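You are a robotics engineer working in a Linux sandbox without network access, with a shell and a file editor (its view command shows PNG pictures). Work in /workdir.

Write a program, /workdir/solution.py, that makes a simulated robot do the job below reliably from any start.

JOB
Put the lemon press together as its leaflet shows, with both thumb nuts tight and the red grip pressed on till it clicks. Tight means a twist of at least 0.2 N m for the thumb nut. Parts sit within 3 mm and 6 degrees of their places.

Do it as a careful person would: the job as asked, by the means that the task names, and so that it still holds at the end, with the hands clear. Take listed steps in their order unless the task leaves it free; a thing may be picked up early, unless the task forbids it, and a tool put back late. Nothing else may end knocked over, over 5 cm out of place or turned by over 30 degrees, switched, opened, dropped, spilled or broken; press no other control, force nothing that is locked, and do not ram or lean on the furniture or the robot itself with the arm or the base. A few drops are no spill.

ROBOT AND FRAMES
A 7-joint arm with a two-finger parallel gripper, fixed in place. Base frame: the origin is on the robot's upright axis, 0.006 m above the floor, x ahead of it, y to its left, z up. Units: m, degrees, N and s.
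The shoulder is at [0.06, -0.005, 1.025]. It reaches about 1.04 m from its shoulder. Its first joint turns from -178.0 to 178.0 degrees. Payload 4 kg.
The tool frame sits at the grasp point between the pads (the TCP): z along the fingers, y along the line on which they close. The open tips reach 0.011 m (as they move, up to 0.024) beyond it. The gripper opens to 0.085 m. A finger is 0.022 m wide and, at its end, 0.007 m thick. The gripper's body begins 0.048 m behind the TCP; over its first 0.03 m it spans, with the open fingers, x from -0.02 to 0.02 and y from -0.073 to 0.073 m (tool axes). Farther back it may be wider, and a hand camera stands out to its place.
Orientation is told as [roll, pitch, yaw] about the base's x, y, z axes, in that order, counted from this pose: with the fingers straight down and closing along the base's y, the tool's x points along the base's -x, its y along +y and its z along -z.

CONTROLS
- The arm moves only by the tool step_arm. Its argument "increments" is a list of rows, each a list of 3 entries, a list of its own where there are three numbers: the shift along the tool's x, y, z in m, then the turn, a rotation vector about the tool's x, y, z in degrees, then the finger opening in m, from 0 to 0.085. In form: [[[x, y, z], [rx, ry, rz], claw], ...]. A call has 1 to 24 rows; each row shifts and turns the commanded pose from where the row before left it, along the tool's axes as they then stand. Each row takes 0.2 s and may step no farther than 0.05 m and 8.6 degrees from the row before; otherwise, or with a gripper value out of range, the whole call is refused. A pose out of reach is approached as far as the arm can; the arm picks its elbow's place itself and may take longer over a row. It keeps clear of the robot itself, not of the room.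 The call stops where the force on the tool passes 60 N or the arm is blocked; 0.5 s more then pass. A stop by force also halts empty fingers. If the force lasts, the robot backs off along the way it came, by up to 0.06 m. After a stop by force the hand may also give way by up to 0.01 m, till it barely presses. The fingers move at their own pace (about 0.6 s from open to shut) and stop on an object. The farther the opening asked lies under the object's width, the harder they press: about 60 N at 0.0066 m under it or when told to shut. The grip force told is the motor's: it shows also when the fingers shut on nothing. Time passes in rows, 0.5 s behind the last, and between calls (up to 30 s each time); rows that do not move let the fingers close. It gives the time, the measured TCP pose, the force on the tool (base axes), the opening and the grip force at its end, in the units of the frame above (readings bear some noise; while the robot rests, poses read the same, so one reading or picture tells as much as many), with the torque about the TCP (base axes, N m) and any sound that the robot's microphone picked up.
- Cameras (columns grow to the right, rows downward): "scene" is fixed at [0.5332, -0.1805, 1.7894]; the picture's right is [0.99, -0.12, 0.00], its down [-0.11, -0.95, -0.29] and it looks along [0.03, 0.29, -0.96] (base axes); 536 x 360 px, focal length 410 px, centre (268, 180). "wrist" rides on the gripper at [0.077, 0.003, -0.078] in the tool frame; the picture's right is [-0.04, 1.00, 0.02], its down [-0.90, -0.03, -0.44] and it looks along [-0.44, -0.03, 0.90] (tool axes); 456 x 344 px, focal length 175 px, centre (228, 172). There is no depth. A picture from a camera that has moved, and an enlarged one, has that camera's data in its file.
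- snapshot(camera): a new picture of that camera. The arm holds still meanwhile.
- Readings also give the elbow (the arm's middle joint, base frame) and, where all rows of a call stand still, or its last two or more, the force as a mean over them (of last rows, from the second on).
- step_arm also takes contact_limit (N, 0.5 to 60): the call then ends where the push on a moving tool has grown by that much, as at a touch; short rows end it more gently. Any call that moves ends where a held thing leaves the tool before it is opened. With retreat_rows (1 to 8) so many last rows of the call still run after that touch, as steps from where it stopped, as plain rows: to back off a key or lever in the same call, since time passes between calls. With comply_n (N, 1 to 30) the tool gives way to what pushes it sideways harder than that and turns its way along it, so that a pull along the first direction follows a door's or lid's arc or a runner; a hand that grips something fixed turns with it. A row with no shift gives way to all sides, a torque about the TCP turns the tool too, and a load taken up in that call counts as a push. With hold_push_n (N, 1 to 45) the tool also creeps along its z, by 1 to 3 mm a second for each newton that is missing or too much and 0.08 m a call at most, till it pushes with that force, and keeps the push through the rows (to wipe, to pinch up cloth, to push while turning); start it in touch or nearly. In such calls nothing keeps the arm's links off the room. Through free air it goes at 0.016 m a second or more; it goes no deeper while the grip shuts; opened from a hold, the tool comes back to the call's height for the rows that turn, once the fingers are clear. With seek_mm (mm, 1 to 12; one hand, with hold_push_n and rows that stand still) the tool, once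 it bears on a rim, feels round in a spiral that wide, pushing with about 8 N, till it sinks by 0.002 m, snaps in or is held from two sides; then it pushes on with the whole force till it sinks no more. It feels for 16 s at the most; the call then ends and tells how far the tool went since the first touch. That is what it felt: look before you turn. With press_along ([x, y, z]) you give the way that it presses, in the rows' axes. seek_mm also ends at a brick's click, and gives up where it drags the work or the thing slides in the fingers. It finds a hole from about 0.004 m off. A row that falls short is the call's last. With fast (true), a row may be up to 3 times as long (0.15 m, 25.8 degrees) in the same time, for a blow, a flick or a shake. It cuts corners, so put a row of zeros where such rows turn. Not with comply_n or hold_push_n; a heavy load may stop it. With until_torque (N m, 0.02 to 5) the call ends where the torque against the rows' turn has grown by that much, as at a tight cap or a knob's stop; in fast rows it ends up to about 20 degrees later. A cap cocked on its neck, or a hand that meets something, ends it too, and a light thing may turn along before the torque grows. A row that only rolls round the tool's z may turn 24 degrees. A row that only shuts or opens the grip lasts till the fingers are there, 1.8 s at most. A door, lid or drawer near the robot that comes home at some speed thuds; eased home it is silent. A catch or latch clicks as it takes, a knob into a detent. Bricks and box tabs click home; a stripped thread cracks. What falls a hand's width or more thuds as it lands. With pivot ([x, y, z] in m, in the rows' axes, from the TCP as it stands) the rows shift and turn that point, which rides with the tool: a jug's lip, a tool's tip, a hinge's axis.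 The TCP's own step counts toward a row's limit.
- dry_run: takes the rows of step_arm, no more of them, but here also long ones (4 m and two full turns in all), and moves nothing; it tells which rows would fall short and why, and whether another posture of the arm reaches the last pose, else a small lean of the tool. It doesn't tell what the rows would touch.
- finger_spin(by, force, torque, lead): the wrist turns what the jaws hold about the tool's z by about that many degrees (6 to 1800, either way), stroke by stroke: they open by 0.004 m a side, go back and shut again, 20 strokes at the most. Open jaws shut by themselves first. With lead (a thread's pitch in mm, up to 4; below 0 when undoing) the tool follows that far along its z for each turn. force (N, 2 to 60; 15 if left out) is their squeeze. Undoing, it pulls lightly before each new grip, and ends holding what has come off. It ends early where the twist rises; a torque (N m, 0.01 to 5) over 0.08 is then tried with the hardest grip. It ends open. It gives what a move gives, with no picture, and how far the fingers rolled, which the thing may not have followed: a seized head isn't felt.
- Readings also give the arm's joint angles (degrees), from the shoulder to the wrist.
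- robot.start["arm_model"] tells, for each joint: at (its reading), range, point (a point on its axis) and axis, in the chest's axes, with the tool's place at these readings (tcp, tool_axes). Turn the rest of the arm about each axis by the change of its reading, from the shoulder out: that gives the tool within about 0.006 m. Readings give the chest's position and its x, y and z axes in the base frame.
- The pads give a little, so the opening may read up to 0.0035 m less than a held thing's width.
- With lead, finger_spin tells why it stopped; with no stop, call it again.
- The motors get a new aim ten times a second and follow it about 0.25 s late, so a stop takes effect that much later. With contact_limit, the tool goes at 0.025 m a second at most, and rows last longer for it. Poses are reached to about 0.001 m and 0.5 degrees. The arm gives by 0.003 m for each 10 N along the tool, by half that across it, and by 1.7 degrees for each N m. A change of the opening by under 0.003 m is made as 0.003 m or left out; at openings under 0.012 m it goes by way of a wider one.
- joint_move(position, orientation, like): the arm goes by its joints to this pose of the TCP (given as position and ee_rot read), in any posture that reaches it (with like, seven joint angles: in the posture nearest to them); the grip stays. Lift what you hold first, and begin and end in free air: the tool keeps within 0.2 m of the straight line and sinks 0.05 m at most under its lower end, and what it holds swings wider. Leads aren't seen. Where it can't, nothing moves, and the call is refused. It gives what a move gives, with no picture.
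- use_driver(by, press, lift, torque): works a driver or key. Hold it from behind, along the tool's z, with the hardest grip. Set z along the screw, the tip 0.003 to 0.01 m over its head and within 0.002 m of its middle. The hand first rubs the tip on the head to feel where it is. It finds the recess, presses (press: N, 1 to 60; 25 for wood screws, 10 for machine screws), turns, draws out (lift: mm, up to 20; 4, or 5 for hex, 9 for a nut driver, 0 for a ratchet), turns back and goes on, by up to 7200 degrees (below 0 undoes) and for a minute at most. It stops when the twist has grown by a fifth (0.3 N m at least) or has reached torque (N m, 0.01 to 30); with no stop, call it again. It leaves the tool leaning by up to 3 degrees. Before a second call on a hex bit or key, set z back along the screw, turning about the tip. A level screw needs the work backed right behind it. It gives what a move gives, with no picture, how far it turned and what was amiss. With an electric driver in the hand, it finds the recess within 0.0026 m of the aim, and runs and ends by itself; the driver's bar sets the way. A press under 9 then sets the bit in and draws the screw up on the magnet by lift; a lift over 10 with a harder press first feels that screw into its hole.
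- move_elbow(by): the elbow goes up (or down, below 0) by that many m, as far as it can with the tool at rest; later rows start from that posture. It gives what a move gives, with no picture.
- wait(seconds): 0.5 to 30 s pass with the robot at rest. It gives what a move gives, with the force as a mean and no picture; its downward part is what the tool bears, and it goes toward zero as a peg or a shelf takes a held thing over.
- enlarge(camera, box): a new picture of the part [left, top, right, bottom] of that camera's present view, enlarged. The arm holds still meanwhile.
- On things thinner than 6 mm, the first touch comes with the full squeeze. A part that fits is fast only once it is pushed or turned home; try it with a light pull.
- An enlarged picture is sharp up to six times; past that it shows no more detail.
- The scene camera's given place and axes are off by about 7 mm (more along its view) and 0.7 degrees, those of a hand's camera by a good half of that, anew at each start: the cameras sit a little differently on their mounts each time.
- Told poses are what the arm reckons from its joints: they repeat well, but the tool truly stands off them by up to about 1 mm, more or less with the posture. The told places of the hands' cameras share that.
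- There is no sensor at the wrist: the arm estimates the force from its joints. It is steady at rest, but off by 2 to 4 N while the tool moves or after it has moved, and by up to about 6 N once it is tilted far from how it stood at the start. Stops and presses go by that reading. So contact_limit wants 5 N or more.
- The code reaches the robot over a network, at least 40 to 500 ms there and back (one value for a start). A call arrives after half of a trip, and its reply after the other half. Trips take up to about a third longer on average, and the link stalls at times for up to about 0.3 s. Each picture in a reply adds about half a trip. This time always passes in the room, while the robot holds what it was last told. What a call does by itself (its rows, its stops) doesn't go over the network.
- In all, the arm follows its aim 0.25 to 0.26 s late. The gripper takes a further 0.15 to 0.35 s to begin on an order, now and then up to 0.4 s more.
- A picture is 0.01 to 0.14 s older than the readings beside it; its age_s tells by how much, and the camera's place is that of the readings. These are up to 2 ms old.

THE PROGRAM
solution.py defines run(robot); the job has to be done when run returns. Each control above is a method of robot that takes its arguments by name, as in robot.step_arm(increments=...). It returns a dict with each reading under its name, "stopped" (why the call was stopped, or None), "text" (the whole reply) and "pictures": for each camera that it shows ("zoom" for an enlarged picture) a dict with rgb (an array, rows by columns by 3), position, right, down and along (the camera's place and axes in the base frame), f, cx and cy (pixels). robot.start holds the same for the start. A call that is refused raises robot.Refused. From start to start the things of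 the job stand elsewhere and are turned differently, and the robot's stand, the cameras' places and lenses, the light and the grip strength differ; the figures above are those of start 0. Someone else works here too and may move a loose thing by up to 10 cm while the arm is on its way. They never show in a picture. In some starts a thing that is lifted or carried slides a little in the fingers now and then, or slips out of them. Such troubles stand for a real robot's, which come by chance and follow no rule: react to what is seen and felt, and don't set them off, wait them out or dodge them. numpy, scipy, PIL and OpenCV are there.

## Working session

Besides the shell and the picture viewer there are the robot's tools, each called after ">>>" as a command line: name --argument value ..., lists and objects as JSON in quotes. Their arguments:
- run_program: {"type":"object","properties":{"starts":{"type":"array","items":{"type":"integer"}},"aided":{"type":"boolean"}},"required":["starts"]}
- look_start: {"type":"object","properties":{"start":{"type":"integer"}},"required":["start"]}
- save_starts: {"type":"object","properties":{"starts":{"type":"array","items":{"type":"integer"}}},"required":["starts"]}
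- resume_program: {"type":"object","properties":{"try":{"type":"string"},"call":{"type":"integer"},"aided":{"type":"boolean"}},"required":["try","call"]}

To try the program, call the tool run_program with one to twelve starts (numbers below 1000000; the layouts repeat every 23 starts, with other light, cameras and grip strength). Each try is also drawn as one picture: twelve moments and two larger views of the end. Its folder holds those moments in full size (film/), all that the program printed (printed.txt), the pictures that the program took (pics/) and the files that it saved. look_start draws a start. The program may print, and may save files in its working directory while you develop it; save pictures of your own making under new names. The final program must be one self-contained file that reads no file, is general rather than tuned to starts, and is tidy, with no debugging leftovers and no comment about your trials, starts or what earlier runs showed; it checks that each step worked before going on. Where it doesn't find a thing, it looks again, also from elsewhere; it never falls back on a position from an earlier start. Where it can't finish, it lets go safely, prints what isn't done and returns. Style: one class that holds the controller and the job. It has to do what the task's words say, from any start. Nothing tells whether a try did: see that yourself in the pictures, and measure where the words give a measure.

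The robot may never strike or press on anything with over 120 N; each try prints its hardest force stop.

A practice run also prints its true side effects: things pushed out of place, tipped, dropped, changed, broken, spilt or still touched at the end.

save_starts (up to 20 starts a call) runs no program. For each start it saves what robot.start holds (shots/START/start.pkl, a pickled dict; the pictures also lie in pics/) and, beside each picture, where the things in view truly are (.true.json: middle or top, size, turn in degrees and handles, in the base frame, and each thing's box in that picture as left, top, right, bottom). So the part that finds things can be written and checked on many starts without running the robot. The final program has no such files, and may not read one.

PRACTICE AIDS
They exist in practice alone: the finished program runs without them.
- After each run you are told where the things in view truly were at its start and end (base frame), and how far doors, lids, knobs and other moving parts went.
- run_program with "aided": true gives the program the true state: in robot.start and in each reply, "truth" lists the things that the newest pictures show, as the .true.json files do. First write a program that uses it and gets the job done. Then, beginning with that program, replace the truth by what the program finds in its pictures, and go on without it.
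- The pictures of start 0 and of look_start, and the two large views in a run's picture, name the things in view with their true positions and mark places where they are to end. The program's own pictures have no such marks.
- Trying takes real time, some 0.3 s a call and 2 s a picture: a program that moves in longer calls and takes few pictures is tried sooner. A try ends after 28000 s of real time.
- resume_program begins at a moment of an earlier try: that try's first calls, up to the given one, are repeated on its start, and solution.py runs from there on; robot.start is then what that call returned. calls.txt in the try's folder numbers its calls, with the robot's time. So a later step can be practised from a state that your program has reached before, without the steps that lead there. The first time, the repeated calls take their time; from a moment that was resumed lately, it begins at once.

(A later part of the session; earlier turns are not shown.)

```bash
cd /workdir && cat src/60_work.py dev_log.py dev_aided.py tools/common.py
```

```text
    # ------------------------------------------------------------ planning

    def seat_of(self, step):
        offset = np.array([step.x, 0, step.foot]) * self.base.scale
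        return self.base.pose @ frame(offset)

    def lift_over(self, seat):
        """How far above its seat a part is when it is clear of the press."""
        skin = np.vstack([skin_of(thing) for thing in self.press()]) - seat[:3, 3]
        central = np.linalg.norm((seat - self.base.pose)[:2, 3]) < 0.03
        return skin[central | (np.hypot(*skin.T[:2]) < 0.03), 2].max() + 8 * MM

    def ways_to_place(self, part, grasp, seat, lift, points):
        """The cheapest way to bring a part so held to a seat: cost, pose, drop."""
        how, period = HOLDS[part.name], KINDS[part.name].period
        width = how.width * part.scale
        openings = (width, min(width + 5 * MM, OPEN))
        best = (np.inf, None, 0)
        for yaw in range(0, 360, 180 if period == 180 else 15):
            pose = seat @ frame(axes=turn("z", yaw)) @ grasp
            if not (in_reach(pose) and in_reach(shifted(pose, UP * lift))):
                continue
            for drop in how.drops:
                cost = 1.5 * np.sqrt(drop)
                if cost < best[0]:
                    cost += self.unease(shifted(pose, UP * drop * MM), openings,
                                        points)
                    if cost < best[0]:
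                        best = (cost, yaw, drop * MM)
        return best

    def ways_to_take(self, part, pitches, points):
        """All grasps that the part's place allows, the cheapest first."""
        width = HOLDS[part.name].width * part.scale
        floor = skin_of(part)[:, 2].min()
        headings = (range(0, 360, 60) if part.name == "thumb nut"
                    else range(0, 360, 10 if KINDS[part.name].period else 15))
        ways = []
        for pitch, heading in itertools.product(pitches, headings):
            grasp = grasp_of(part, heading, pitch)
            pose = part.pose @ grasp
            if (not in_reach(pose) or not in_reach(shifted(pose, UP * 0.05))
                    or lowest(pose, finger_boxes(width)) < floor - 1.5 * MM):
                continue
            for slack, price in ((16 * MM, 0), (8 * MM, 3)):
                opening = min(width + slack, OPEN)
                cost = price + self.unease(pose, (width, opening), points)
                own = np.vstack([BODY_BOXES, finger_boxes(opening)])
                if (cost < np.inf and
                        clearances(pose, own, skin_of(part)).min() > 2.5 * MM):
                    ways.append(SimpleNamespace(cost=cost, grasp=grasp,
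                                                pitch=pitch, opening=opening))
                    if cost < 3:
                        break
        return sorted(ways, key=lambda way: way.cost)

    def plan(self, part, seat, lift, pitches):
        """The grasp that suits both the part's place and its seat, or None."""
        loose, self.loose = self.loose, [t for t in self.loose if t is not part]
        points, self.loose = self.obstacles(), loose
        best, tried = None, set()
        for way in self.ways_to_take(part, pitches, points):
            if best and way.cost > best.cost:
                break
            if way.pitch not in tried or KINDS[part.name].period == 180:
                tried.add(way.pitch)
                cost, way.yaw, way.drop = self.ways_to_place(
                    part, way.grasp, seat, lift, points)
                way.cost += cost
                if way.cost < (best.cost if best else np.inf):
                    best = way
        return best

    # -------------------------------------------------------------- taking

    def neighbours(self, part):
        return [thing for thing in self.press() + self.loose if thing is not part
                and np.linalg.norm((thing.pose - part.pose)[:2, 3]) < 0.2]

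    def refit(self, part, views):
        freedom = leeway(3, 2, 3 * (lean(part.pose) > 1),
                         8 * bool(KINDS[part.name].period))
        found = fit(part, views, freedom, 4 * MM, self.neighbours(part))
        note('refit', part, found)
        part.pose = found.pose

    def take(self, part, way):
        self.claw = way.opening
        views = []
        for side in (-1, 1):
            pose = part.pose @ way.grasp @ frame((0, side * 0.04, 0))
            self.travel(self.clear(shifted(pose, UP * 0.08)))
            views.append(self.view(skin_of(part)))
        self.refit(part, views)
        pose = part.pose @ way.grasp
        rise = (skin_of(part)[:, 2].max() + 0.012
                - lowest(pose, finger_boxes(self.claw)))
        self.travel(shifted(pose, UP * rise))
        views.append(self.view(skin_of(part)))
        self.refit(part, views)
        if not self.move(part.pose @ way.grasp, 4 * MM, contact_limit=7):
            return False
        views.append(self.view(skin_of(part)))
        self.refit(part, views)
        how = HOLDS[part.name]
        width = how.width * part.scale
        self.set_claw(width - how.squeeze)
        if abs(self.opening - width + MM) > 3 * MM:
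            return False
        self.loose = [thing for thing in self.loose if thing is not part]
        self.held = altered(part, pose=inverse(self.tool) @ part.pose)
        self.sight_held()
        self.move(shifted(self.aim, UP * 0.04), 0.015)
        self.sight_held()
        return True

    def sight_held(self):
        part, = self.in_hand()
        pivot = part.pose[:3, 2] * HOLDS[part.name].height * part.scale
        freedom = leeway(1.0, 0.3, 0.5, 3 * bool(KINDS[part.name].period), pivot=pivot)
        view = self.view(skin_of(part))
        found = fit(part, [view], freedom, 3 * MM)
        note('held', part, found, self.tool)
        note('held free', part, fit(part, [view], freedom * 5, 3 * MM), self.tool)
        self.held.pose = inverse(self.tool) @ found.pose

    # ------------------------------------------------------------- seating

    def vantage(self, hover, side, marks):
        """A pose to one side of hover from which the marks show well."""
        def merit(pose):
            seen = in_sight(self.view_from(pose), marks, self.in_hand(pose))
            return seen.mean() - 2 * np.linalg.norm((pose - hover)[:3, 3])

        ahead = turn("z", posture(hover)[1])
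        return max((self.clear(shifted(hover, ahead @ [-back, side * 0.045, 0]))
                    for back in (0, 0.03, 0.06, 0.09, 0.12, 0.16)), key=merit)

    def guides_of(self, step):
        if step.guide:
            return [thing for thing in self.press() if thing.name == step.guide]
        return [altered(self.base, solid=ROD_TIP, pose=self.base.pose
                        @ frame((x * self.base.scale, 0, 0)))
                for x in ([step.x] if step.x else [-ROD_X * MM, ROD_X * MM])]

    def marks_of(self, step):
        marks = []
        for guide in self.guides_of(step):
            skin = guide.solid.skin[:, :3]
            marks.append(to_world(guide, skin[
                (skin[:, 2] >= step.level) & (np.hypot(*skin.T[:2]) < 0.04)]))
        return marks

    def sight_seat(self, step, hover):
        """Measures the press from two sides; gives the seat's pose."""
        whole, close = [], []
        for side in (-1, 1):
            marks = self.marks_of(step)
            self.travel(self.vantage(hover, side, np.vstack(marks)))
            whole.append(self.view(skin_of(self.base)))
            close += [self.view(points) for points in marks]
        hand = self.in_hand()
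        base = fit(self.base, whole + close, leeway(2, 0.5, 0, 2), 4 * MM,
                   self.seated)
        note('base', self.base, base)
        change = base.pose @ inverse(self.base.pose)
        for thing in self.press():
            thing.pose = change @ thing.pose
        places = []
        for guide in self.guides_of(step):
            others = [thing for thing in self.seated if thing is not guide]
            found = fit(guide, close, leeway(1.5, 0.7), 3 * MM, others)
            note('guide', guide, found)
            places.append(found.pose[:3, 3])
        seat = self.seat_of(step)
        seat[:2, 3] = np.mean(places, 0)[:2]
        if len(places) == 2:
            seat[:3, :3] = turn("z", bearing(places[1] - places[0]))
        return seat

    def tool_for(self, seat, way):
        """The tool's pose that puts the held part in its seat."""
        pose = seat @ frame(axes=turn("z", way.yaw))
        if KINDS[self.held.name].period != 180:
            twist = bearing((way.grasp @ self.held.pose)[:, 0])
            pose = pose @ frame(axes=turn("z", twist))
        return pose @ inverse(self.held.pose)

    def settle(self, goal):
        """Brings the measured pose, not just the aim, to the goal."""
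        for _ in range(3):
            error = inverse(self.tool) @ goal
            if (np.linalg.norm(error[:3, 3]) < 0.3 * MM
                    and np.linalg.norm(rotvec(error[:3, :3])) < np.radians(0.25)):
                break
            self.move(self.aim @ error, 0.01)

    def lower(self, height, pace):
        """Lowers the held part's foot to a height, unless it touches first."""
        down = height - self.in_hand()[0].pose[2, 3]
        return down > -0.2 * MM or self.move(
            shifted(self.aim, UP * down), pace, contact_limit=6)

    def put(self, step, way):
        seat = self.seat_of(step)
        lift = self.lift_over(seat)
        seat = self.sight_seat(step, shifted(self.tool_for(seat, way), UP * lift))
        self.travel(shifted(self.tool_for(seat, way), UP * lift))
        self.sight_held()
        entry = (step.entry - step.foot) * self.base.scale
        above = shifted(self.tool_for(seat, way), UP * (entry + 6 * MM))
        self.move(above, 5 * MM, contact_limit=7)
        self.settle(above)
        self.view(skin_of(self.in_hand()[0]))
        foot = seat[2, 3] + way.drop
        (self.lower(max(seat[2, 3] + entry - 6 * MM, foot), 1.5 * MM)
         and self.lower(foot + 3 * MM, 5 * MM) and self.lower(foot - 3 * MM, MM))
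        part, = self.in_hand()
        log('foot', (part.pose[2, 3] - self.base.pose[2, 3]) / self.base.scale / MM, 'of', step.foot / MM, way.drop)
        self.view(skin_of(part))
        if step.name == "thumb nut":
            for _ in range(5):
                self.read(self.robot.finger_spin(by=1800, force=20, torque=0.3, lead=1.25))
                self.view(skin_of(part))
                if 'twist' in self.reply['text'] or self.reply['stopped']:
                    break
            self.aim, self.claw = self.tool, self.opening
            part.pose = seat
        if step.name == "palm grip":
            self.follow([self.aim] * 15, hold_push_n=42, press_along=(-self.aim[2, :3]).tolist())
            self.aim = self.tool
        self.set_claw(HOLDS[part.name].width * part.scale + 5 * MM)
        self.held = None
        self.move(shifted(self.aim, UP * 0.02), 0.01)
        self.move(shifted(self.aim, UP * (lift - way.drop - 0.02)), 0.03)
        part.pose[2, 3] = seat[2, 3]
        views = []
        hover = self.aim
        self.seated.append(part)
        for side in (-1, 1):
            self.travel(self.vantage(hover, side, skin_of(part)))
            views.append(self.view(skin_of(part)))
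        found = fit(part, views, leeway(2, 3, 2, 20 * bool(KINDS[part.name].period)), 4 * MM, self.press()[:-1])
        note('seated', altered(part, pose=seat), found)
        part.pose = found.pose
        return True



import pickle, time, sys, traceback
np.set_printoptions(suppress=True,linewidth=200,precision=2)
LOG=[]; TRUTH={}; LF=open('log.txt','w'); T0=time.time(); CUR=[None]
def log(*a):
    print(*[round(float(x),3) if isinstance(x,(float,np.floating)) else x for x in a],file=LF,flush=True)
def note(what,a,b,tool=None):
    R=np.eye(3) if tool is None else tool[:3,:3]; s=''
    ts=TRUTH.get(a.name.replace('base','lemon press base'))
    if ts and a.solid is KINDS[a.name].solid:
        c=to_world(b,UP*KINDS[a.name].height/2); t=min(ts,key=lambda t:np.linalg.norm(c-t['centre'])); s=f"vs truth {((c-t['centre'])/MM).round(1)} tilt {t['tilt']}"
    log(f"  {what} {a.name} p{len(LOG)-1} d={(b.pose-a.pose)[:3,3]@R/MM} r={np.degrees(rotvec(b.pose[:3,:3]@a.pose[:3,:3].T)@R).round(1)} sup {b.support:.2f} ev {b.evidence:.0f} sd {np.sqrt(np.diag(R.T@b.doubt[:3,:3]@R))/MM}",s)
class Spy:
    def __init__(s,robot):
        s.robot=robot; s.start=robot.start; s.Refused=robot.Refused; s.n=0; s.note(robot.start)
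    def note(s,r):
        if r.get('truth'):
            d={}
            for t in r['truth']: d.setdefault(t['name'],[]).append(t)
            for n,ts in d.items():
                old=TRUTH.get(n,[])
                if len(ts)==1 and len(old)==2:
                    ts=ts+[max(old,key=lambda o:np.linalg.norm(np.subtract(o['centre'],ts[0]['centre'])))]
                TRUTH[n]=ts
    def __getattr__(s,name):
        def call(**k):
            s.n+=1; r=getattr(s.robot,name)(**k); s.note(r)
            if 'position' in r:
                f=sys._getframe(1); st=[]
                while f and f.f_code.co_name!='run': st.append(f.f_code.co_name); f=f.f_back
                j=CUR[0]; ex={a:b for a,b in r.items() if a not in ('text','pictures','truth','time','position','ee_rot','contact_force','torque','opening','grasp_force','joint angles','elbow','chest position','chest axes') and b}
                e=inverse(j.aim)@frame(r['position'],Rotation.from_euler('xyz',r['ee_rot'],degrees=True).as_matrix()@DOWN)
                log(f"#{s.n} t{r['time']:.0f} {'<'.join([x for x in st if x not in ('follow','move')][:2])} n{len(k.get('increments',[]))} {(np.array(r['position'])/MM).round(1)} e{(j.aim[:3,:3]@e[:3,3]/MM).round(1)} {np.degrees(np.linalg.norm(rotvec(e[:3,:3]))):.1f} F{np.round(r['contact_force'],1)} T{np.round(r['torque'],2)} o{r['opening']/MM:.1f} g{r['grasp_force']:.0f}",ex or '')
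                if name!='step_arm' or 'hold_push_n' in k: log('   ',{a:b for a,b in k.items() if a!='increments'},[l for l in r['text'].split('\n') if l.split(':')[0] not in r])
            return r
        return call
_pic=LemonPressJob.picture
def _picture(self,points=None,zoom=6.0):
    p=_pic(self,points,zoom); f=sys._getframe(1)
    while f.f_code.co_name in ('view','<listcomp>'): f=f.f_back
    S=lambda ts:[(t.name,t.pose.copy(),t.scale) for t in ts if t]
    LOG.append(dict(p,rgb=cv2.imencode('.png',np.ascontiguousarray(p['rgb'],np.uint8))[1],tag=f'{getattr(self,"tag","")} {f.f_code.co_name}'.strip(),n=self.robot.n,mount=self.mount.copy(),truth=dict(TRUTH),held=S(self.in_hand()),press=S(self.press()),loose=S(self.loose)))
    return p
LemonPressJob.picture=_picture
def run(robot):
    j=CUR[0]=LemonPressJob(Spy(robot))
    try: main(j)
    except Exception: log(traceback.format_exc()); print(traceback.format_exc()[-500:])
    log('real',time.time()-T0,'cpu',time.process_time())
    pickle.dump(LOG,open('log.pkl','wb'))
def main(j):
    j.unwind(); P=[]
    def go(*a): j.move(polar_pose(*a))
    j.tag='first'
    for a in [(25,.55,1.12,0,40),(5,.45,1.12,0,18),(-15,.55,1.12,0,40)]: go(*a); P.append(j.picture())
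    b=np.array(TRUTH['lemon press base'][0]['centre']); az=bearing(b-SHOULDER)
    def shots():
        j.tag='wide'; P.append(j.picture()); j.tag='tile'
        a=bearing(j.view_from(j.tool).eye-SHOULDER)
        for r in (.41,.75): P.append(j.picture(polar_pose(a,r,.75,0,0)[:3,3],2))
    for i,d in enumerate((-42,-20,2,24,46)): go(az+d+6,.55,1.08,-90,(18,6)[i%2]); shots()
    for i,d in enumerate((55,35,13,-9,-31)): go(az+d-6,.55,1.08,90,(6,18)[i%2]); shots()
    m,F=calibrate(P); j.set_mount(m); V=[make_view(p,m) for p in P if p['f']>250]
    def things(n,s):
        return [make_thing(n,frame([*t['centre'][:2],t['foot_top_z'][0]],turn('z',t['yaw'])),s) for t in TRUTH[n.replace('base','lemon press base')]]
    b=things('base',TRUTH['lemon press base'][0]['size'][2]/.191)[0]
    j.base=fit(b,V,leeway(3,3,0,3,.02)); j.table=j.base.pose[2,3]; j.leaflet=leaflet_among(F,j.table)
    j.loose=[fit(t,V,leeway(3,3,0,15*bool(KINDS[n].period))) for n in HOLDS for t in things(n,j.base.scale)]
    for st in STEPS:
        j.tag=st.name.split()[-1]; log('=====',st.name); t=time.process_time(); seat=j.seat_of(st)
        ps=[(j.plan(p,seat,j.lift_over(seat),HOLDS[st.name].pitches),p) for p in j.loose if p.name==st.name]
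        ps=sorted([p for p in ps if p[0]],key=lambda p:p[0].cost)
        if not ps: print('no plan',st.name); return
        way,p=ps[0]; log('plan',way.cost,way.pitch,way.yaw,way.drop,way.opening,'cpu',time.process_time()-t)
        if not j.take(p,way): print('take failed',st.name); return
        j.put(st,way)
import glob,pickle,sys,os
os.environ.setdefault('OPENBLAS_NUM_THREADS','1')
exec(compile(''.join(open(f).read() for f in sorted(glob.glob('/workdir/src/*.py'))),'ALL','exec'))
np.set_printoptions(suppress=True,linewidth=170,precision=4)
def oldviews(run,mount):
    L=pickle.load(open(run+'/log.pkl','rb'))
    out=[]
    for v in L:
        v=dict(v,tool=frame(v['tp'],v['tR']),opening=.085); w=make_view(v,np.array(mount)*1e-3); w.tag=v['tag']; w.truth=v['truth']; out.append(w)
    return out
def draw(things,view,sc=1.0,others=(),gain=True,crop=None,size=300):
    im=view.rgb[:,:,::-1].astype(np.float32)
    if gain: im=255*np.clip(im/np.percentile(im,99.5),0,1)**.7
    im=im.astype(np.uint8); o=np.zeros(2)
    if crop is not None:
        u=project(view,to_world(crop,crop.solid.skin[:,:3]))[0]; u=np.clip(u,0,im.shape[1::-1]); h=max((u.max(0)-u.min(0)).max()*.65,12); o=(u.max(0)+u.min(0))/2-h; sc=size/2/h
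        im=cv2.warpAffine(im,np.array([[sc,0,(.5-o[0])*sc-.5],[0,sc,(.5-o[1])*sc-.5]]),(size,size),flags=cv2.INTER_CUBIC)
    else: im=cv2.resize(im,None,fx=sc,fy=sc,interpolation=cv2.INTER_CUBIC)
    for t in things:
        m=edge_matches(t,view,1*MM,others)
        if m is None: continue
        ok=(m.quality*np.exp(-.5*(m.offset/np.hypot(.6*m.size,t.rough)[:,None])**2)).max(1)
        for p,k in zip(m.pixels,ok):
            q=np.round((p+.5-o)*sc-.5).astype(int); cv2.rectangle(im,tuple(map(int,q)),tuple(map(int,q+(1 if im.shape[0]>400 else 0))),(0,255,0) if k>.35 else (255,0,255),-1)
    return im
def mosaic(ims,cols,out='/workdir/pics/m.png'):
    H=max(i.shape[0] for i in ims); W=max(i.shape[1] for i in ims)
    m=np.zeros(((len(ims)+cols-1)//cols*H,cols*W,3),np.uint8)
    for k,i in enumerate(ims): m[k//cols*H:k//cols*H+i.shape[0],k%cols*W:k%cols*W+i.shape[1]]=i
    cv2.imwrite(out,m)
def label(im,s):
    cv2.putText(im,s,(3,12),0,0.42,(0,0,0),3); cv2.putText(im,s,(3,12),0,0.42,(0,255,255),1); return im
def shapefit(build,par,free,groups,iters=5,rough=.2*MM,fd=None):
    """groups: list of (pose, views, scale); fits shape params `free` and each group's xyz+yaw"""
    par=dict(par); fd=leeway(4,4,0,3) if fd is None else fd
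    T=[SimpleNamespace(solid=build(SimpleNamespace(**par)),pose=g[0],scale=g[2],rough=rough) for g in groups]
    T=[fit(t,g[1],fd,4*MM) for t,g in zip(T,groups)]; p0=np.array([par[k] for k in free],float); nf=len(fd)
    for it in range(iters):
        sg=max(rough*1.2,1.2*MM*.55**it); obs=[]
        for gi,(t,g) in enumerate(zip(T,groups)):
            for v in g[1]:
                m=edge_matches(t,v,3*sg,())
                if m is None: continue
                w=m.quality*np.exp(-.5*(m.offset/sg)**2); k=w.argmax(1); i=np.arange(len(k)); ok=w[i,k]>.15
                obs.append((gi,v,(m.pixels+m.normal*(m.offset[i,k]/m.size)[:,None])[ok],m.pixels[ok],m.normal[ok],np.sqrt(w[i,k]*m.weight)[ok],m.size[ok]))
        def state(x):
            q=dict(par); q.update({k:par[k]+d for k,d in zip(free,x)}); S=build(SimpleNamespace(**q)); out=[]
            for gi,t in enumerate(T):
                c=x[len(free)+nf*gi:][:nf]@fd/4
                out.append(SimpleNamespace(solid=S,pose=frame(t.pose[:3,3]+c[:3],spin(c[3:6])@t.pose[:3,:3]),scale=t.scale,rough=rough))
            return q,out
        def res(x):
            q,TT=state(x); r=[(np.array([q[k] for k in free])-p0)*.15,x[len(free):]*.05]
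            for gi,v,u,u0,n,w,sz in obs:
                t=TT[gi]; P,A,W=edges_seen(t.solid,to_local(t,v.eye)); pp=project(v,to_world(t,P))[0]; a=unit(project(v,to_world(t,P+A*1e-4))[0]-pp)
                j=cKDTree(pp).query(u0,k=6)[1]; nn=a[j][...,::-1]*[1,-1]; d=((pp[j]-u0[:,None])*nn).sum(2); cs=(nn*n[:,None]).sum(2)
                b=(abs(d)+.1*np.linalg.norm(pp[j]-u0[:,None],axis=2)+20*(1-abs(cs))).argmin(1); i=np.arange(len(b))
                d=(d*np.sign(cs))[i,b]*sz/MM; d[abs(d)>.25]=0
                r.append(w*(d-((u-u0)*n).sum(1)*sz/MM))
            return np.concatenate(r)
        x=np.zeros(len(free)+nf*len(T)); r0=res(x)
        J=np.array([(res(x+.1*e)-r0)/.1 for e in np.eye(len(x))]).T
        x=-np.linalg.lstsq(J,r0,rcond=None)[0]; par,T=state(x)
    T=[fit(t,g[1],fd,1*MM) for t,g in zip(T,groups)]
    print({k:round(float(par[k]),2) for k in free},'rms %.2f'%np.sqrt(np.mean(r0**2)),[(t.pose[:3,3].round(4).tolist(),round(float(t.support),2)) for t in T])
    return par,T
SURVEYS=['/workdir/runs/007_start0','/workdir/runs/006_start24']+['/workdir/runs/007_start%d'%i for i in range(2,12)]
REL=[1,.965,.9856,.9715,.9912,.9658,1.0062,.9453,.9965,.9453,.9839,.9537]
def survey(i):
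    run=SURVEYS[i]; L=pickle.load(open(run+'/log.pkl','rb')); m,P=pickle.load(open(run+'/cal.pkl','rb'))
    V=[make_view(p,m) for p in L]
    for v,p in zip(V,L): v.tag=p['tag']
    return V,P,truethings(alltruth(L),.981*REL[i])
def truethings(truth,s):
    T=[]
    for n,ts in truth.items():
        n=n.replace('lemon press ','')
        if n in KINDS:
            for t in ts:
                h=KINDS[n].height*s; th=make_thing(n,frame([*t['centre'][:2],(t['centre'][2]-h/2+t['foot_top_z'][0]+t['foot_top_z'][1]-h)/3],turn('z',t['yaw'])),s); th.tilt=t['tilt']; th.t=t; T.append(th)
    return T
def alltruth(L):
    tr={}
    for p in L:
        for n,ts in p['truth'].items():
            if len(ts)>=len(tr.get(n,[])): tr[n]=ts
    return tr
def loadlog(run):
    if not os.path.exists(run): run=glob.glob('/workdir/runs/*'+run.replace('_','_start'))[0]
    return pickle.load(open(run+'/log.pkl','rb'))
def logpic(p): return dict(p,rgb=cv2.imdecode(p['rgb'],1)) if p['rgb'].ndim<3 else p
def logview(p,mount=None):
    v=make_view(logpic(p),p['mount'] if mount is None else mount); v.tag=p['tag']; v.truth=p['truth']
    for k in ('held','press','loose'): setattr(v,k,[make_thing(*t) for t in p.get(k,[])])
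    return v
```

```bash
cd /workdir && cat tools/t_det.py tools/t_plan.py tools/L.sh tools/moves.py tools/v.py; ls runs/009_start3 runs/009_start3/film; tools/L.sh runs/009_start3 | head -120
```

```text
exec(open('/workdir/tools/common.py').read())
import time
cv2.setNumThreads(1)
for i in map(int,sys.argv[1:]):
    V,P,T=survey(i); V=[v for v in V if v.tag.startswith('tile')]; base=[t for t in T if t.name=='base'][0]; z=base.pose[2,3]; t0=time.time()
    sp=edge_space(V,base.pose[:3,3],.62,2*MM); out=[]
    for n in ('short sleeve','long sleeve','thumb nut','crossbar','palm grip','domed plunger'):
        fl=z+np.array([.019] if KINDS[n].period==180 else [0,.0115])
        pr=candidates(sp,n,base.scale,fl,[0,45] if 'grip' in n else [0],[base])
        if 'sleeve' in n: pr+=candidates(sp,n,base.scale,fl,[90],[base])
        hit=[]
        for t in T:
            if t.name!=n: continue
            d=[np.linalg.norm(middle_of(p)-t.t['centre']) for p in pr]; k=int(np.argmax([p.merit-(e>.007) for p,e in zip(pr,d)]))
            hit.append(k if d[k]<.007 else -1)
            out.append('%s%s:%s'%(n.split()[-1][:4],'(t%d/%d)'%(t.tilt,lean(pr[k].pose)) if t.tilt>2 or lean(pr[k].pose)>0 else '','%.2f'%(pr[k].merit)+('v%d'%(pr[k].hsv[2]*100) if KINDS[n].colour=='black' else '') if d[k]<.007 else 'MISS%.0f'%(d[k]/MM)))
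        f=[p for k,p in enumerate(pr) if k not in hit]
        out[-1]+='[%.2f %.2f]'%tuple(max([p.merit for p in f if (lean(p.pose)>60)==k and not any(overlap(p,t) for t in T)]+[0]) for k in (0,1))
    print(i,'%.0fs'%(time.time()-t0),' '.join(out).replace('0.','.'),flush=True)
exec(open('/workdir/tools/common.py').read())
import time
st0=pickle.load(open('/workdir/shots/0/start.pkl','rb'))
for i in map(int,sys.argv[1:]):
    run=SURVEYS[i]; L=pickle.load(open(run+'/log.pkl','rb')); m,P=pickle.load(open(run+'/cal.pkl','rb')); T=truethings(alltruth(L),.981*REL[i])
    j=LemonPressJob(SimpleNamespace(start=st0)); j.base=[t for t in T if t.name=='base'][0]; j.loose=[t for t in T if t is not j.base]; j.table=j.base.pose[2,3]; j.leaflet=leaflet_among(P,j.table)
    out=[]; t=time.time()
    for st in STEPS:
        seat=j.seat_of(st)
        ps=[(j.plan(p,seat,j.lift_over(seat),HOLDS[st.name].pitches),p) for p in j.loose if p.name==st.name]
        way,p=min(ps,key=lambda p:p[0].cost if p[0] else 1e9)
        out.append(st.name.split()[-1][:5]+(' NONE' if not way else ' c%.0f p%d%s'%(way.cost,way.pitch,' d%d'%(way.drop/MM) if way.drop else '')))
        j.loose=[q for q in j.loose if q is not p]; j.seated.append(altered(p,pose=seat))
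    print(i,'%.0fs'%(time.time()-t),' | '.join(out),flush=True)
#!/bin/bash
sed -E "s/\"joints allow a turn about the tool's z of\": \[[^]]*\],? ?//; s/'mean force': \[[^]]*\],? ?//; s/\{\}//; s/  +/ /g; s/\[ /[/g; s/, 'stopped in row [0-9]+': \"[^\"]*\"//; s/the force on the tool changed by as much[^\"]*/touch/" "$1/log.txt"
exec(open('/workdir/tools/common.py').read())
for run in sys.argv[1:]:
    L=loadlog(run); last={}; rel=None
    for i,p in enumerate(L):
        for n,ts in p['truth'].items():
            if n in last and len(ts)==len(last[n]) and n.split()[-1] not in p['tag'].split()[:1]*bool(p['held'] or L[i-1]['held']):
                for t in ts:
                    d=min((np.subtract(t['centre'],o['centre']) for o in last[n]),key=np.linalg.norm)
                    if np.linalg.norm(d)>.0045: print(run,'pic',i,'call',p['n'],p['tag'],'|',n,'moved',(d/MM).round(),'to',t['centre'],'tilt',t.get('tilt'))
            last[n]=ts
        if p['held'] and p['held'][0][0] in p['truth']:
            n=p['held'][0][0]; t=min(p['truth'][n],key=lambda t:np.linalg.norm(t['centre']-p['tool'][:3,3]))
            r=np.r_[apply(inverse(p['tool']),t['centre'])/MM,wrap(t['yaw']-bearing(p['tool'][:,1]),180),t['tilt']]
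            if rel is not None and (abs(r-rel)>1.9).any(): print(run,'pic',i,'call',p['n'],p['tag'],'| slid',(r-rel).round(1))
            rel=r
        else: rel=None
exec(open('/workdir/tools/common.py').read())
# v.py run cols scale [-n] idx|a:b ...
L=loadlog(sys.argv[1]); cols=int(sys.argv[2]); sc=float(sys.argv[3]); idx=[]
for a in sys.argv[4:]:
    if a.isdigit(): idx.append(int(a))
    elif ':' in a: idx+=range(*map(int,a.split(':')))
ims=[]
for i in idx:
    v=logview(L[i]); T=[] if '-n' in sys.argv else v.held+(v.press+v.loose if '-a' in sys.argv else [])
    ims.append(label(draw(T,v,sc),'%d %s'%(i,L[i]['tag'])))
mosaic(ims,cols)
runs/009_start3:
calls.txt
film
film.png
log.pkl
log.txt
pics
printed.txt
solution.py

runs/009_start3/film:
00_0s.png
01_42s.png
02_71s.png
03_106s.png
04_153s.png
05_216s.png
06_270s.png
07_373s.png
08_514s.png
09_749s.png
10_858s.png
11_1019s.png
#1 t1 unwind<main n2 [443.3 121.1 1100.5] e[0.1 -0.4 0.5] 0.1 F[-0.1 0.3 -1.3] T[-0.3 0.03 0.06] o85.1 g0 
#2 t4 unwind<main n8 [443. 121.8 1099.9] e[-0.2 0.3 -0.1] 0.2 F[-1.5 -0.2 -1.2] T[-0.2 -0.1 0.05] o85.1 g0 
#3 t6 go<main n7 [558.5 228. 1119.9] e[0. 0.6 -0.1] 0.2 F[0.4 -0.7 0. ] T[0.04 -0.29 0.13] o85.1 g0 
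#5 t8 go<main n6 [508.5 34. 1120.1] e[0.2 -0.2 0.1] 0.1 F[0. -0.5 -1.5] T[0.05 0.06 0.01] o85.1 g0 
#7 t11 go<main n6 [591.5 -147.3 1120.6] e[0.2 0.1 0.6] 0.4 F[1.2 -1. -0.2] T[-0.2 0.02 0.1 ] o85.1 g0 
#9 t15 go<main n16 [601.6 -100.7 1080.6] e[-0.1 -0.4 0.6] 0.1 F[0. 0.1 -0.2] T[-0.16 -0.06 0.06] o85.1 g0 
#13 t19 go<main n5 [598.3 108.3 1079.6] e[0.4 -1.3 -0.4] 0.1 F[0.6 -0.4 0.6] T[-0.09 0.13 0.06] o85.1 g0 
#17 t22 go<main n5 [515.3 302.1 1079.4] e[-0.6 -0.6 -0.6] 0.2 F[1.9 0.2 0.3] T[-0.24 0.17 -0.17] o85.1 g0 
#21 t26 go<main n5 [368. 450.4 1079.9] e[0.6 -0.7 -0.1] 0.1 F[0.4 0.8 -0.9] T[-0.1 0.06 0.01] o85.1 g0 
#25 t29 go<main n5 [173.5 532.4 1079.5] e[-0.6 -0.6 -0.5] 0.3 F[0.1 0.9 1.3] T[-0.2 0. -0.1] o85.1 g0 
#29 t36 go<main n24 [201. 526.3 1080. ] e[-1.1 -0. -0. ] 0.2 F[1. -0.2 -0.3] T[-0.18 0.24 0.13] o85.1 g0 
#33 t39 go<main n5 [375.1 445.1 1080.2] e[-0.2 -0.6 0.2] 0.4 F[-1.3 0.6 -0.3] T[-0.34 -0.29 0.05] o85.1 g0 
#37 t42 go<main n5 [520.3 293.9 1079.8] e[-0.9 -0.8 -0.2] 0.4 F[-1.7 0.7 0.5] T[-0.43 -0.2 0.13] o85.1 g0 
#41 t45 go<main n5 [598.7 99.7 1080.2] e[-1.2 -0.5 0.2] 0.2 F[-0.4 1.1 0.2] T[-0.1 0.01 0.26] o85.1 g0 
#45 t48 go<main n5 [598.8 -110.6 1079.4] e[-1.1 -0.9 -0.6] 0.2 F[-1.2 0.3 2.1] T[-0.17 -0.15 0.02] o85.1 g0 
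===== short sleeve
plan 8.065 -40 165 0.0 0.034 cpu 1.269
#49 t58 travel<take n18 [487.4 379.1 871.9] e[-1.1 0.1 -0.6] 0.3 F[1.8 -1.7 1.4] T[0.1 0.36 -0.02] o33.7 g0 
#51 t60 travel<take n3 [544.5 434.8 871.9] e[-0.6 -0.8 -0.6] 0.2 F[-1.9 -2. 2. ] T[0.1 -0.05 0.25] o33.7 g0 
 refit short sleeve p34 d=[0.76 -1.6 0.22] r=[0. 0. 0.] sup 0.72 ev 125 sd [0.19 0.19 0.22] vs truth [-0.9 0.1 -2.1] tilt 0
#53 t62 travel<take n3 [517. 405.4 825.8] e[-0.5 -0.3 0.2] 0.2 F[0.7 -0.1 0.8] T[-0.28 0.13 0.09] o33.7 g0 
 refit short sleeve p35 d=[0.07 -0.06 -0.06] r=[0. 0. 0.] sup 0.70 ev 182 sd [0.17 0.17 0.17] vs truth [-0.8 0. -2.1] tilt 0
#55 t65 take<main n9 [517.2 404.7 792.5] e[-0.4 -0.9 -0.2] 0.1 F[1.2 -0.8 3.5] T[0.13 0.51 0.07] o33.7 g0 
 refit short sleeve p36 d=[0.13 -0.08 -0.12] r=[0. 0. 0.] sup 0.68 ev 225 sd [0.15 0.15 0.13] vs truth [-0.7 -0. -2.2] tilt 0
#57 t67 set_claw<take n1 [517.2 405. 792.7] e[-0.4 -0.6 0. ] 0.1 F[1.3 -0.7 3.5] T[0.09 0.5 0.06] o17.8 g32 
 held short sleeve p37 d=[-0.22 -0.11 0.36] r=[-0.1 -0.1 0.1] sup 0.68 ev 38 sd [0.45 0.23 0.47] vs truth [-0.5 -0.4 -2.4] tilt 1
 held free short sleeve p37 d=[-0.45 0.08 0.69] r=[-0.6 -0.1 0.5] sup 0.74 ev 42 sd [0.56 0.31 0.61] vs truth [-0.4 -0.8 -2.5] tilt 1
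#59 t68 take<main n3 [516.6 405.4 833.1] e[-1. -0.2 0.4] 0.1 F[0.9 -1. 1.6] T[0.01 0.34 0.12] o17.8 g31 
 held short sleeve p38 d=[-0.34 0.04 0.26] r=[-0.1 -0.1 0.1] sup 0.70 ev 40 sd [0.45 0.23 0.46] vs truth [-0.9 -0.3 -2. ] tilt 1
 held free short sleeve p38 d=[-0.51 0.15 0.44] r=[-0.4 -0.1 0.3] sup 0.72 ev 41 sd [0.56 0.31 0.6 ] vs truth [-0.8 -0.5 -2. ] tilt 1
#61 t71 travel<sight_seat n6 [533.4 300. 984.5] e[-1. -0.7 0.6] 0.2 F[1.1 -1.6 0.1] T[0.04 0.32 0.16] o17.8 g31 
#64 t74 travel<sight_seat n5 [463.3 243.9 983.3] e[-0.4 -1.1 -0.6] 0.2 F[0.3 -1.9 1.8] T[0.36 0.1 0.16] o17.0 g31 
 base base p42 d=[0.39 -1.53 -0.72] r=[0. 0. 0.] sup 0.48 ev 658 sd [0.08 0.11 0.15] vs truth [-1.2 0.5 -1.3] tilt 0
 guide base p42 d=[0.32 -0.43 -0.46] r=[0. 0. 0.] sup 0.47 ev 59 sd [0.22 0.26 0.23] 
#67 t76 travel<put n4 [499.3 270.9 982.9] e[-0.4 0. -0.3] 0.2 F[0.8 -1.6 1.2] T[-0.03 0.07 0.08] o17.0 g31 
 held short sleeve p43 d=[-0.3 -0.19 0.03] r=[-0. -0. 0.] sup 0.71 ev 39 sd [0.45 0.23 0.47] vs truth [-0.3 -0.1 -2. ] tilt 1
 held free short sleeve p43 d=[-0.32 -0.11 -0.07] r=[-0.3 -0.2 0.2] sup 0.71 ev 40 sd [0.57 0.32 0.61] vs truth [-0.4 -0.1 -1.9] tilt 1
#69 t77 put<main n1 [499.3 270.5 981.2] e[-0.5 -0.7 0.2] 0.2 F[0.7 -2.1 2.9] T[0.04 0.12 0.18] o17.0 g32 
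#70 t78 settle<put n1 [499.2 271.8 980.2] e[-1.1 -0. -0.6] 0.2 F[0.7 -1.5 0.8] T[0.02 0.16 0.06] o17.0 g31 
#71 t79 settle<put n1 [500.5 270.7 981.2] e[-0.3 -0.5 -0.4] 0.1 F[1.3 -0.7 0.9] T[-0.14 0.23 0.07] o17.0 g32 
#72 t80 settle<put n1 [499. 271.8 981.2] e[-1.1 0.1 -0.2] 0.2 F[0.9 0.2 1.2] T[-0.01 0.26 -0.1 ] o17.0 g31 
#74 t83 lower<put n9 [499.7 271. 968.8] e[-0.4 -0.7 -0.4] 0.4 F[2.1 -2.5 0.8] T[0. 0.05 0.03] o17.0 g31 
#75 t86 lower<put n24 [499.4 271.2 943.1] e[-0.7 -0.5 90.5] 0.4 F[2.2 -1.7 -0.4] T[-0.13 0.13 -0.11] o17.0 g32 {'stopped': "stopped in row 7: touch"}
foot 157.513 of 18.0 0.0
#77 t88 set_claw<put n1 [498.4 271.9 943.1] e[-1. 0.7 -0. ] 0.5 F[1.2 -0.6 0.6] T[-0.08 0.06 -0.11] o23.3 g0 
#78 t89 put<main n3 [499.1 271.3 963.4] e[-0.3 0.1 0.3] 0.4 F[0.7 -1.1 0.5] T[0.04 0.14 0.02] o23.3 g0 
#79 t91 put<main n6 [500.4 272.1 1115.7] e[1. 0.9 -0. ] 0.5 F[0.2 -0.5 -0.8] T[-0.36 -0.08 0.02] o23.3 g0 
#80 t92 travel<put n2 [535.4 299.4 1115.2] e[0.7 0.3 -0.5] 0.6 F[0.1 -1.6 0.1] T[-0.1 -0.09 0.19] o23.3 g0 
#82 t94 travel<put n3 [464.1 243.8 1116. ] e[-0. 0.5 0.3] 0.4 F[1.4 -0.4 1.5] T[0.03 0.4 -0.11] o23.3 g0 
 seated short sleeve p47 d=[-0.51 0.23 -0.64] r=[0. 0.1 165. ] sup 0.73 ev 111 sd [0.23 0.25 0.71] vs truth [-1.4 0.5 -2.2] tilt 0
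===== short sleeve
plan 9.172 -40 150 0.0 0.034 cpu 0.749
#84 t98 travel<take n8 [394.5 339.5 874.6] e[-1.3 0.3 1.4] 0.5 F[0.1 -1.1 0.6] T[-0.1 0.12 -0.13] o34.4 g0 
#86 t99 travel<take n2 [470.2 314.1 873.9] e[-1.3 0.9 0.7] 0.7 F[1. 0.2 1.6] T[-0.23 0.03 0.03] o34.4 g0 
 refit short sleeve p49 d=[0.32 -1.27 0.17] r=[0. 0. 0.] sup 0.51 ev 90 sd [0.12 0.25 0.23] vs truth [-1.5 0.7 -1.4] tilt 0
#88 t101 travel<take n3 [431.9 325.3 827.2] e[-2.1 0.4 0.9] 0.5 F[-0.3 -0.9 1.9] T[0.12 -0.1 0.19] o34.4 g0 
 refit short sleeve p50 d=[-0.02 -0.18 -0.25] r=[0. 0. 0.] sup 0.54 ev 141 sd [0.1 0.23 0.17] vs truth [-1.5 0.6 -1.6] tilt 0
#90 t104 take<main n9 [432.5 326. 793.8] e[-1.5 1.3 0.7] 0.5 F[-0.3 -0.6 -0.1] T[-0.13 0.01 0.08] o34.4 g0 
 refit short sleeve p51 d=[0. -0.15 -0.12] r=[0. 0. 0.] sup 0.55 ev 183 sd [0.09 0.2 0.12] vs truth [-1.5 0.4 -1.8] tilt 0
#92 t106 set_claw<take n1 [432.6 326. 794.2] e[-1.4 1.3 1.1] 0.4 F[-0.4 -0.8 0. ] T[-0.1 0. 0.1] o17.8 g31 
 held short sleeve p52 d=[-0.22 -1.53 0.26] r=[0.1 -0. -0. ] sup 0.62 ev 35 sd [0.64 0.25 0.61] vs truth [-1. -0.4 -1.8] tilt 1
 held free short sleeve p52 d=[-0.86 -1.36 0.95] r=[-0.5 0.2 0.4] sup 0.70 ev 39 sd [0.98 0.36 0.97] vs truth [-1.5 -1.3 -1.9] tilt 1
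#94 t108 take<main n3 [432.8 326.4 834. ] e[-1.2 1.7 0.9] 0.4 F[0.4 -0.3 0.6] T[-0.12 -0.03 0.06] o17.8 g30 
 held short sleeve p53 d=[-0.13 0.26 0.34] r=[-0.1 -0. 0.1] sup 0.77 ev 45 sd [0.45 0.22 0.47] vs truth [-0.8 -0.4 -1.2] tilt 1
 held free short sleeve p53 d=[-0.31 0.41 0.7 ] r=[-0.5 0.3 0.4] sup 0.84 ev 48 sd [0.56 0.31 0.6 ] vs truth [-1. -0.8 -1.3] tilt 1
#96 t114 travel<sight_seat n24 [417.8 199. 954.7] e[-0.9 1.6 1.1] 0.6 F[-0.6 0.7 0.5] T[-0.28 0.08 0. ] o17.0 g31 
#97 t116 travel<sight_seat n9 [412.9 149.1 985.6] e[0.1 1.6 1.3] 0.7 F[-0.2 2.1 0.8] T[-0.49 0.13 0.14] o17.0 g31 
#100 t119 travel<sight_seat n5 [496.8 115.1 984.6] e[0.4 0.7 0.3] 0.4 F[-1.1 1.4 0.4] T[-0.49 0. 0.05] o17.0 g30 
 base base p57 d=[0.26 1.51 0.16] r=[0. 0. -0.] sup 0.49 ev 622 sd [0.08 0.14 0.14] vs truth [-1. 2. -1.2] tilt 0
 guide base p57 d=[0.02 -0.25 0.01] r=[0. 0. 0.] sup 0.47 ev 59 sd [0.18 0.32 0.23] 
#103 t121 travel<put n4 [454.5 133.4 984.5] e[-0.4 1.2 0.1] 0.4 F[-1.1 -0.2 -0.8] T[0.05 -0.02 0.1 ] o17.0 g31 
 held short sleeve p58 d=[-1.02 -0.42 0.43] r=[0. -0. -0.] sup 0.65 ev 37 sd [0.46 0.22 0.48] vs truth [0.2 2.7 -1.4] tilt 1
 held free short sleeve p58 d=[-0.98 -0.39 -0.52] r=[-0.1 -0.3 0.1] sup 0.81 ev 46 sd [0.56 0.31 0.61] vs truth [-0.1 2. -0.7] tilt 1
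#105 t123 put<main n1 [453.7 131.9 982.6] e[-0.4 0.5 0.5] 0.3 F[-1.6 -1. 0.5] T[0.09 -0.1 0.02] o17.0 g31 
#106 t124 settle<put n1 [453.8 132.1 982.8] e[-0.7 1.2 1.2] 0.7 F[-1.5 -1. 0.6] T[0.07 -0.1 0.01] o17.0 g31 
#107 t125 settle<put n1 [454.8 131.4 981.6] e[-0. 1.2 0.6] 0.6 F[-1.2 1.3 0.2] T[-0.27 -0.1 0.14] o17.0 g31 
#108 t126 settle<put n1 [453.7 131.4 981.7] e[-0.4 1.2 0.2] 0.5 F[-0.5 0.6 -0.3] T[-0.18 -0.1 0.17] o17.0 g30 
#110 t128 lower<put n8 [454.3 131.6 970.9] e[0.2 1.4 1. ] 0.5 F[-1.3 0.6 -0.3] T[-0.17 -0.16 0.09] o17.0 g31 
#111 t131 lower<put n24 [454.2 131.8 929.1] e[0.1 1.6 76.6] 0.5 F[-0.7 0.6 1. ] T[-0.17 0.2 -0.04] o17.0 g30 {'stopped': "stopped in row 10: touch"}
foot 141.609 of 18.0 0.0
#113 t133 set_claw<put n1 [453.6 131.2 929.3] e[-0.6 -0.6 0.2] 0.0 F[0.5 1.6 0.7] T[-0.39 0.18 0.04] o23.3 g0 {'heard': 'thud'}
#114 t134 put<main n3 [453.3 130.8 949.2] e[-0.9 -1. 0.1] 0.0 F[-0.1 0.8 -0.8] T[-0.18 0.14 0.15] o23.3 g0 
#115 t136 put<main n6 [453.2 131.2 1103.1] e[-1. -0.6 1.4] 0.1 F[0.1 1.1 -0.1] T[-0.18 -0.12 0.06] o23.3 g0 
#116 t138 travel<put n2 [412. 148.5 1102.1] e[-0.3 0.2 0.4] 0.2 F[-1.2 0.3 0.1] T[-0.12 -0.07 0.03] o23.3 g0 
#118 t140 travel<put n3 [494.9 114.6 1101.6] e[-1.2 -0.7 -0.1] 0.2 F[-0.3 1.8 0.2] T[-0.26 -0.06 0.23] o23.3 g0 
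 seated short sleeve p62 d=[-0.6 0.9 0.45] r=[0.1 -0.3 150.2] sup 0.66 ev 99 sd [0.21 0.29 0.71] vs truth [-0.6 1.5 -0.9] tilt 0
===== steel beaker
plan 1.493 0 15 0.0 0.068 cpu 0.34
#120 t145 travel<take n18 [667.2 -71.7 880.1] e[-0.8 -0.8 1.3] 0.2 F[0.9 0.1 0. ] T[-0.36 0.23 0. ] o67.7 g0 
#122 t146 travel<take n2 [605.7 -123. 879.6] e[-1. -0.7 0.8] 0.4 F[0.8 -0.4 -0.3] T[-0.08 0.3 0.01] o67.7 g0 
 refit steel beaker p64 d=[-1.48 0.36 1.96] r=[0. 0. 0.] sup 0.64 ev 181 sd [0.11 0.12 0.25] vs truth [-1.1 1.8 -2.1] tilt 0
#124 t148 travel<take n3 [635. -98. 821.6] e[-0.9 -1.8 0.9] 0.3 F[0.1 1.1 1.5] T[-0.19 0.02 -0.19] o67.7 g0 
 refit steel beaker p65 d=[0. -0.1 0.12] r=[0. 0. 0.] sup 0.62 ev 261 sd [0.1 0.11 0.2 ] vs truth [-1.1 1.7 -2. ] tilt 0
#126 t150 take<main n5 [634.4 -97.7 800.8] e[-1.5 -1.4 -0.1] 0.3 F[0.1 -0.3 1. ] T[-0.09 -0.07 0.13] o67.7 g0 
 refit steel beaker p66 d=[-0.05 -0.03 -0.03] r=[0. 0. 0.] sup 0.61 ev 338 sd [0.09 0.1 0.16] vs truth [-1.1 1.6 -2.1] tilt 0
#128 t152 set_claw<take n1 [634.7 -97.2 801.6] e[-1.2 -0.9 0.7] 0.3 F[0.4 0.2 1.2] T[-0.09 -0.03 0.12] o51.4 g18 
 held steel beaker p67 d=[-0.15 1.27 -0.09] r=[0.1 -0.4 0. ] sup 0.62 ev 77 sd [0.36 0.3 0.23] vs truth [-1.1 1.8 -2. ] tilt 0
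 held free steel beaker p67 d=[-0.19 1.19 -0.17] r=[0.2 -0.5 0. ] sup 0.63 ev 79 sd [0.57 0.41 0.38] vs truth [-1.1 1.8 -1.9] tilt 0
#130 t154 take<main n3 [634.8 -97.2 842.1] e[-1.1 -0.9 1.2] 0.3 F[-0.5 -0.7 -1.3] T[-0.05 -0.2 0.02] o51.4 g18 
 held steel beaker p68 d=[-0.09 -0.28 0.05] r=[0.1 -0. 0. ] sup 0.64 ev 81 sd [0.35 0.29 0.23] vs truth [-0.9 2. -1.5] tilt 0
 held free steel beaker p68 d=[-0.29 -0.39 0.19] r=[0.2 -0.1 0. ] sup 0.64 ev 81 sd [0.54 0.39 0.37] vs truth [-1. 2.2 -1.7] tilt 0
#132 t159 travel<sight_seat n20 [499.6 161.3 981.5] e[-1. -1. 0.5] 0.2 F[-0.9 -0.9 0.4] T[0.11 0.05 0.17] o51.4 g18 
#135 t162 travel<sight_seat n3 [464.7 244.5 981.3] e[-0.5 -0.5 0.3] 0.3 F[0.6 -0.3 -2.5] T[0.02 0.17 -0.02] o51.4 g18 
 base base p72 d=[-0.67 -0.81 0.64] r=[0. 0. -0.3] sup 0.46 ev 705 sd [0.07 0.07 0.23] vs truth [-1.6 1.2 -0.5] tilt 0
 guide base p72 d=[0.03 -0.07 0.24] r=[0. 0. 0.] sup 0.63 ev 313 sd [0.09 0.08 0.3 ] vs truth [-1.6 1.2 -0.3] tilt 0
#138 t164 travel<put n2 [481.4 202.1 982. ] e[-0.9 -0.6 0.3] 0.2 F[0.7 0. -0.6] T[-0.29 0.23 0.15] o51.4 g18 
 held steel beaker p73 d=[0.07 0.23 -0.04] r=[-0.1 -0.1 -0. ] sup 0.65 ev 82 sd [0.36 0.3 0.23] vs truth [-1.2 1.3 -1.6] tilt 0
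 held free steel beaker p73 d=[0.12 0.33 -0.11] r=[-0.2 -0.1 -0. ] sup 0.66 ev 83 sd [0.57 0.41 0.38] vs truth [-1.1 1.3 -1.5] tilt 0
#140 t170 put<main n24 [482.9 201.5 864.2] e[0.8 -1.3 0.1] 0.2 F[-0.7 -0.6 0.4] T[-0.07 0.15 0.18] o51.4 g18 
#141 t172 put<main n9 [482.7 201.1 820.5] e[0.7 -1.7 0.5] 0.3 F[0.1 0.5 0.6] T[-0.16 0.05 0.25] o51.4 g18 
#142 t173 settle<put n1 [482.1 203.4 819.9] e[0.8 -1.2 0.4] 0.3 F[-1.2 0.2 0. ] T[-0.05 -0.16 0.13] o51.4 g17 
#143 t174 settle<put n1 [482. 203.4 819.8] e[0.8 -0.6 0.3] 0.4 F[-0.4 -0.2 -0.8] T[-0.1 -0.01 0.19] o51.4 g18 
#144 t175 settle<put n1 [481.2 202.2 820.4] e[-0. -1.2 0.7] 0.3 F[0. -0.5 -2.3] T[-0.05 -0.01 0.12] o51.4 g17 
#146 t178 lower<put n8 [482.3 202.5 809. ] e[1.1 -0.9 0.7] 0.3 F[0.2 0.1 -0.5] T[-0.22 0. 0.12] o51.4 g18 
#147 t180 lower<put n3 [482.5 202.5 808. ] e[1.3 -0.9 2.6] 0.3 F[-0.6 0.3 3.3] T[-0.22 -0.09 0.14] o51.4 g18 
foot 16.921 of 18.0 0.0
#149 t181 set_claw<put n1 [481.5 202.3 805.9] e[0.3 -1.1 0.5] 0.3 F[-1. 0.1 0.8] T[-0.19 -0.19 0.05] o57.3 g0 
#150 t183 put<main n3 [481.6 201.9 826.6] e[0.4 -1.5 1.2] 0.2 F[-1.7 -1. -0.7] T[0.11 -0.15 0.18] o57.3 g0 
#151 t185 put<main n6 [481.3 202.7 978.8] e[0.1 -0.7 0.8] 0.2 F[-1.3 1. -0.1] T[-0.32 -0.05 0.15] o57.3 g0 
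#152 t186 travel<put n2 [499.4 160.8 978.3] e[0.5 -1.2 0.3] 0.2 F[-0.7 -1. 1.5] T[0.07 -0.09 -0.08] o57.3 g0 
```

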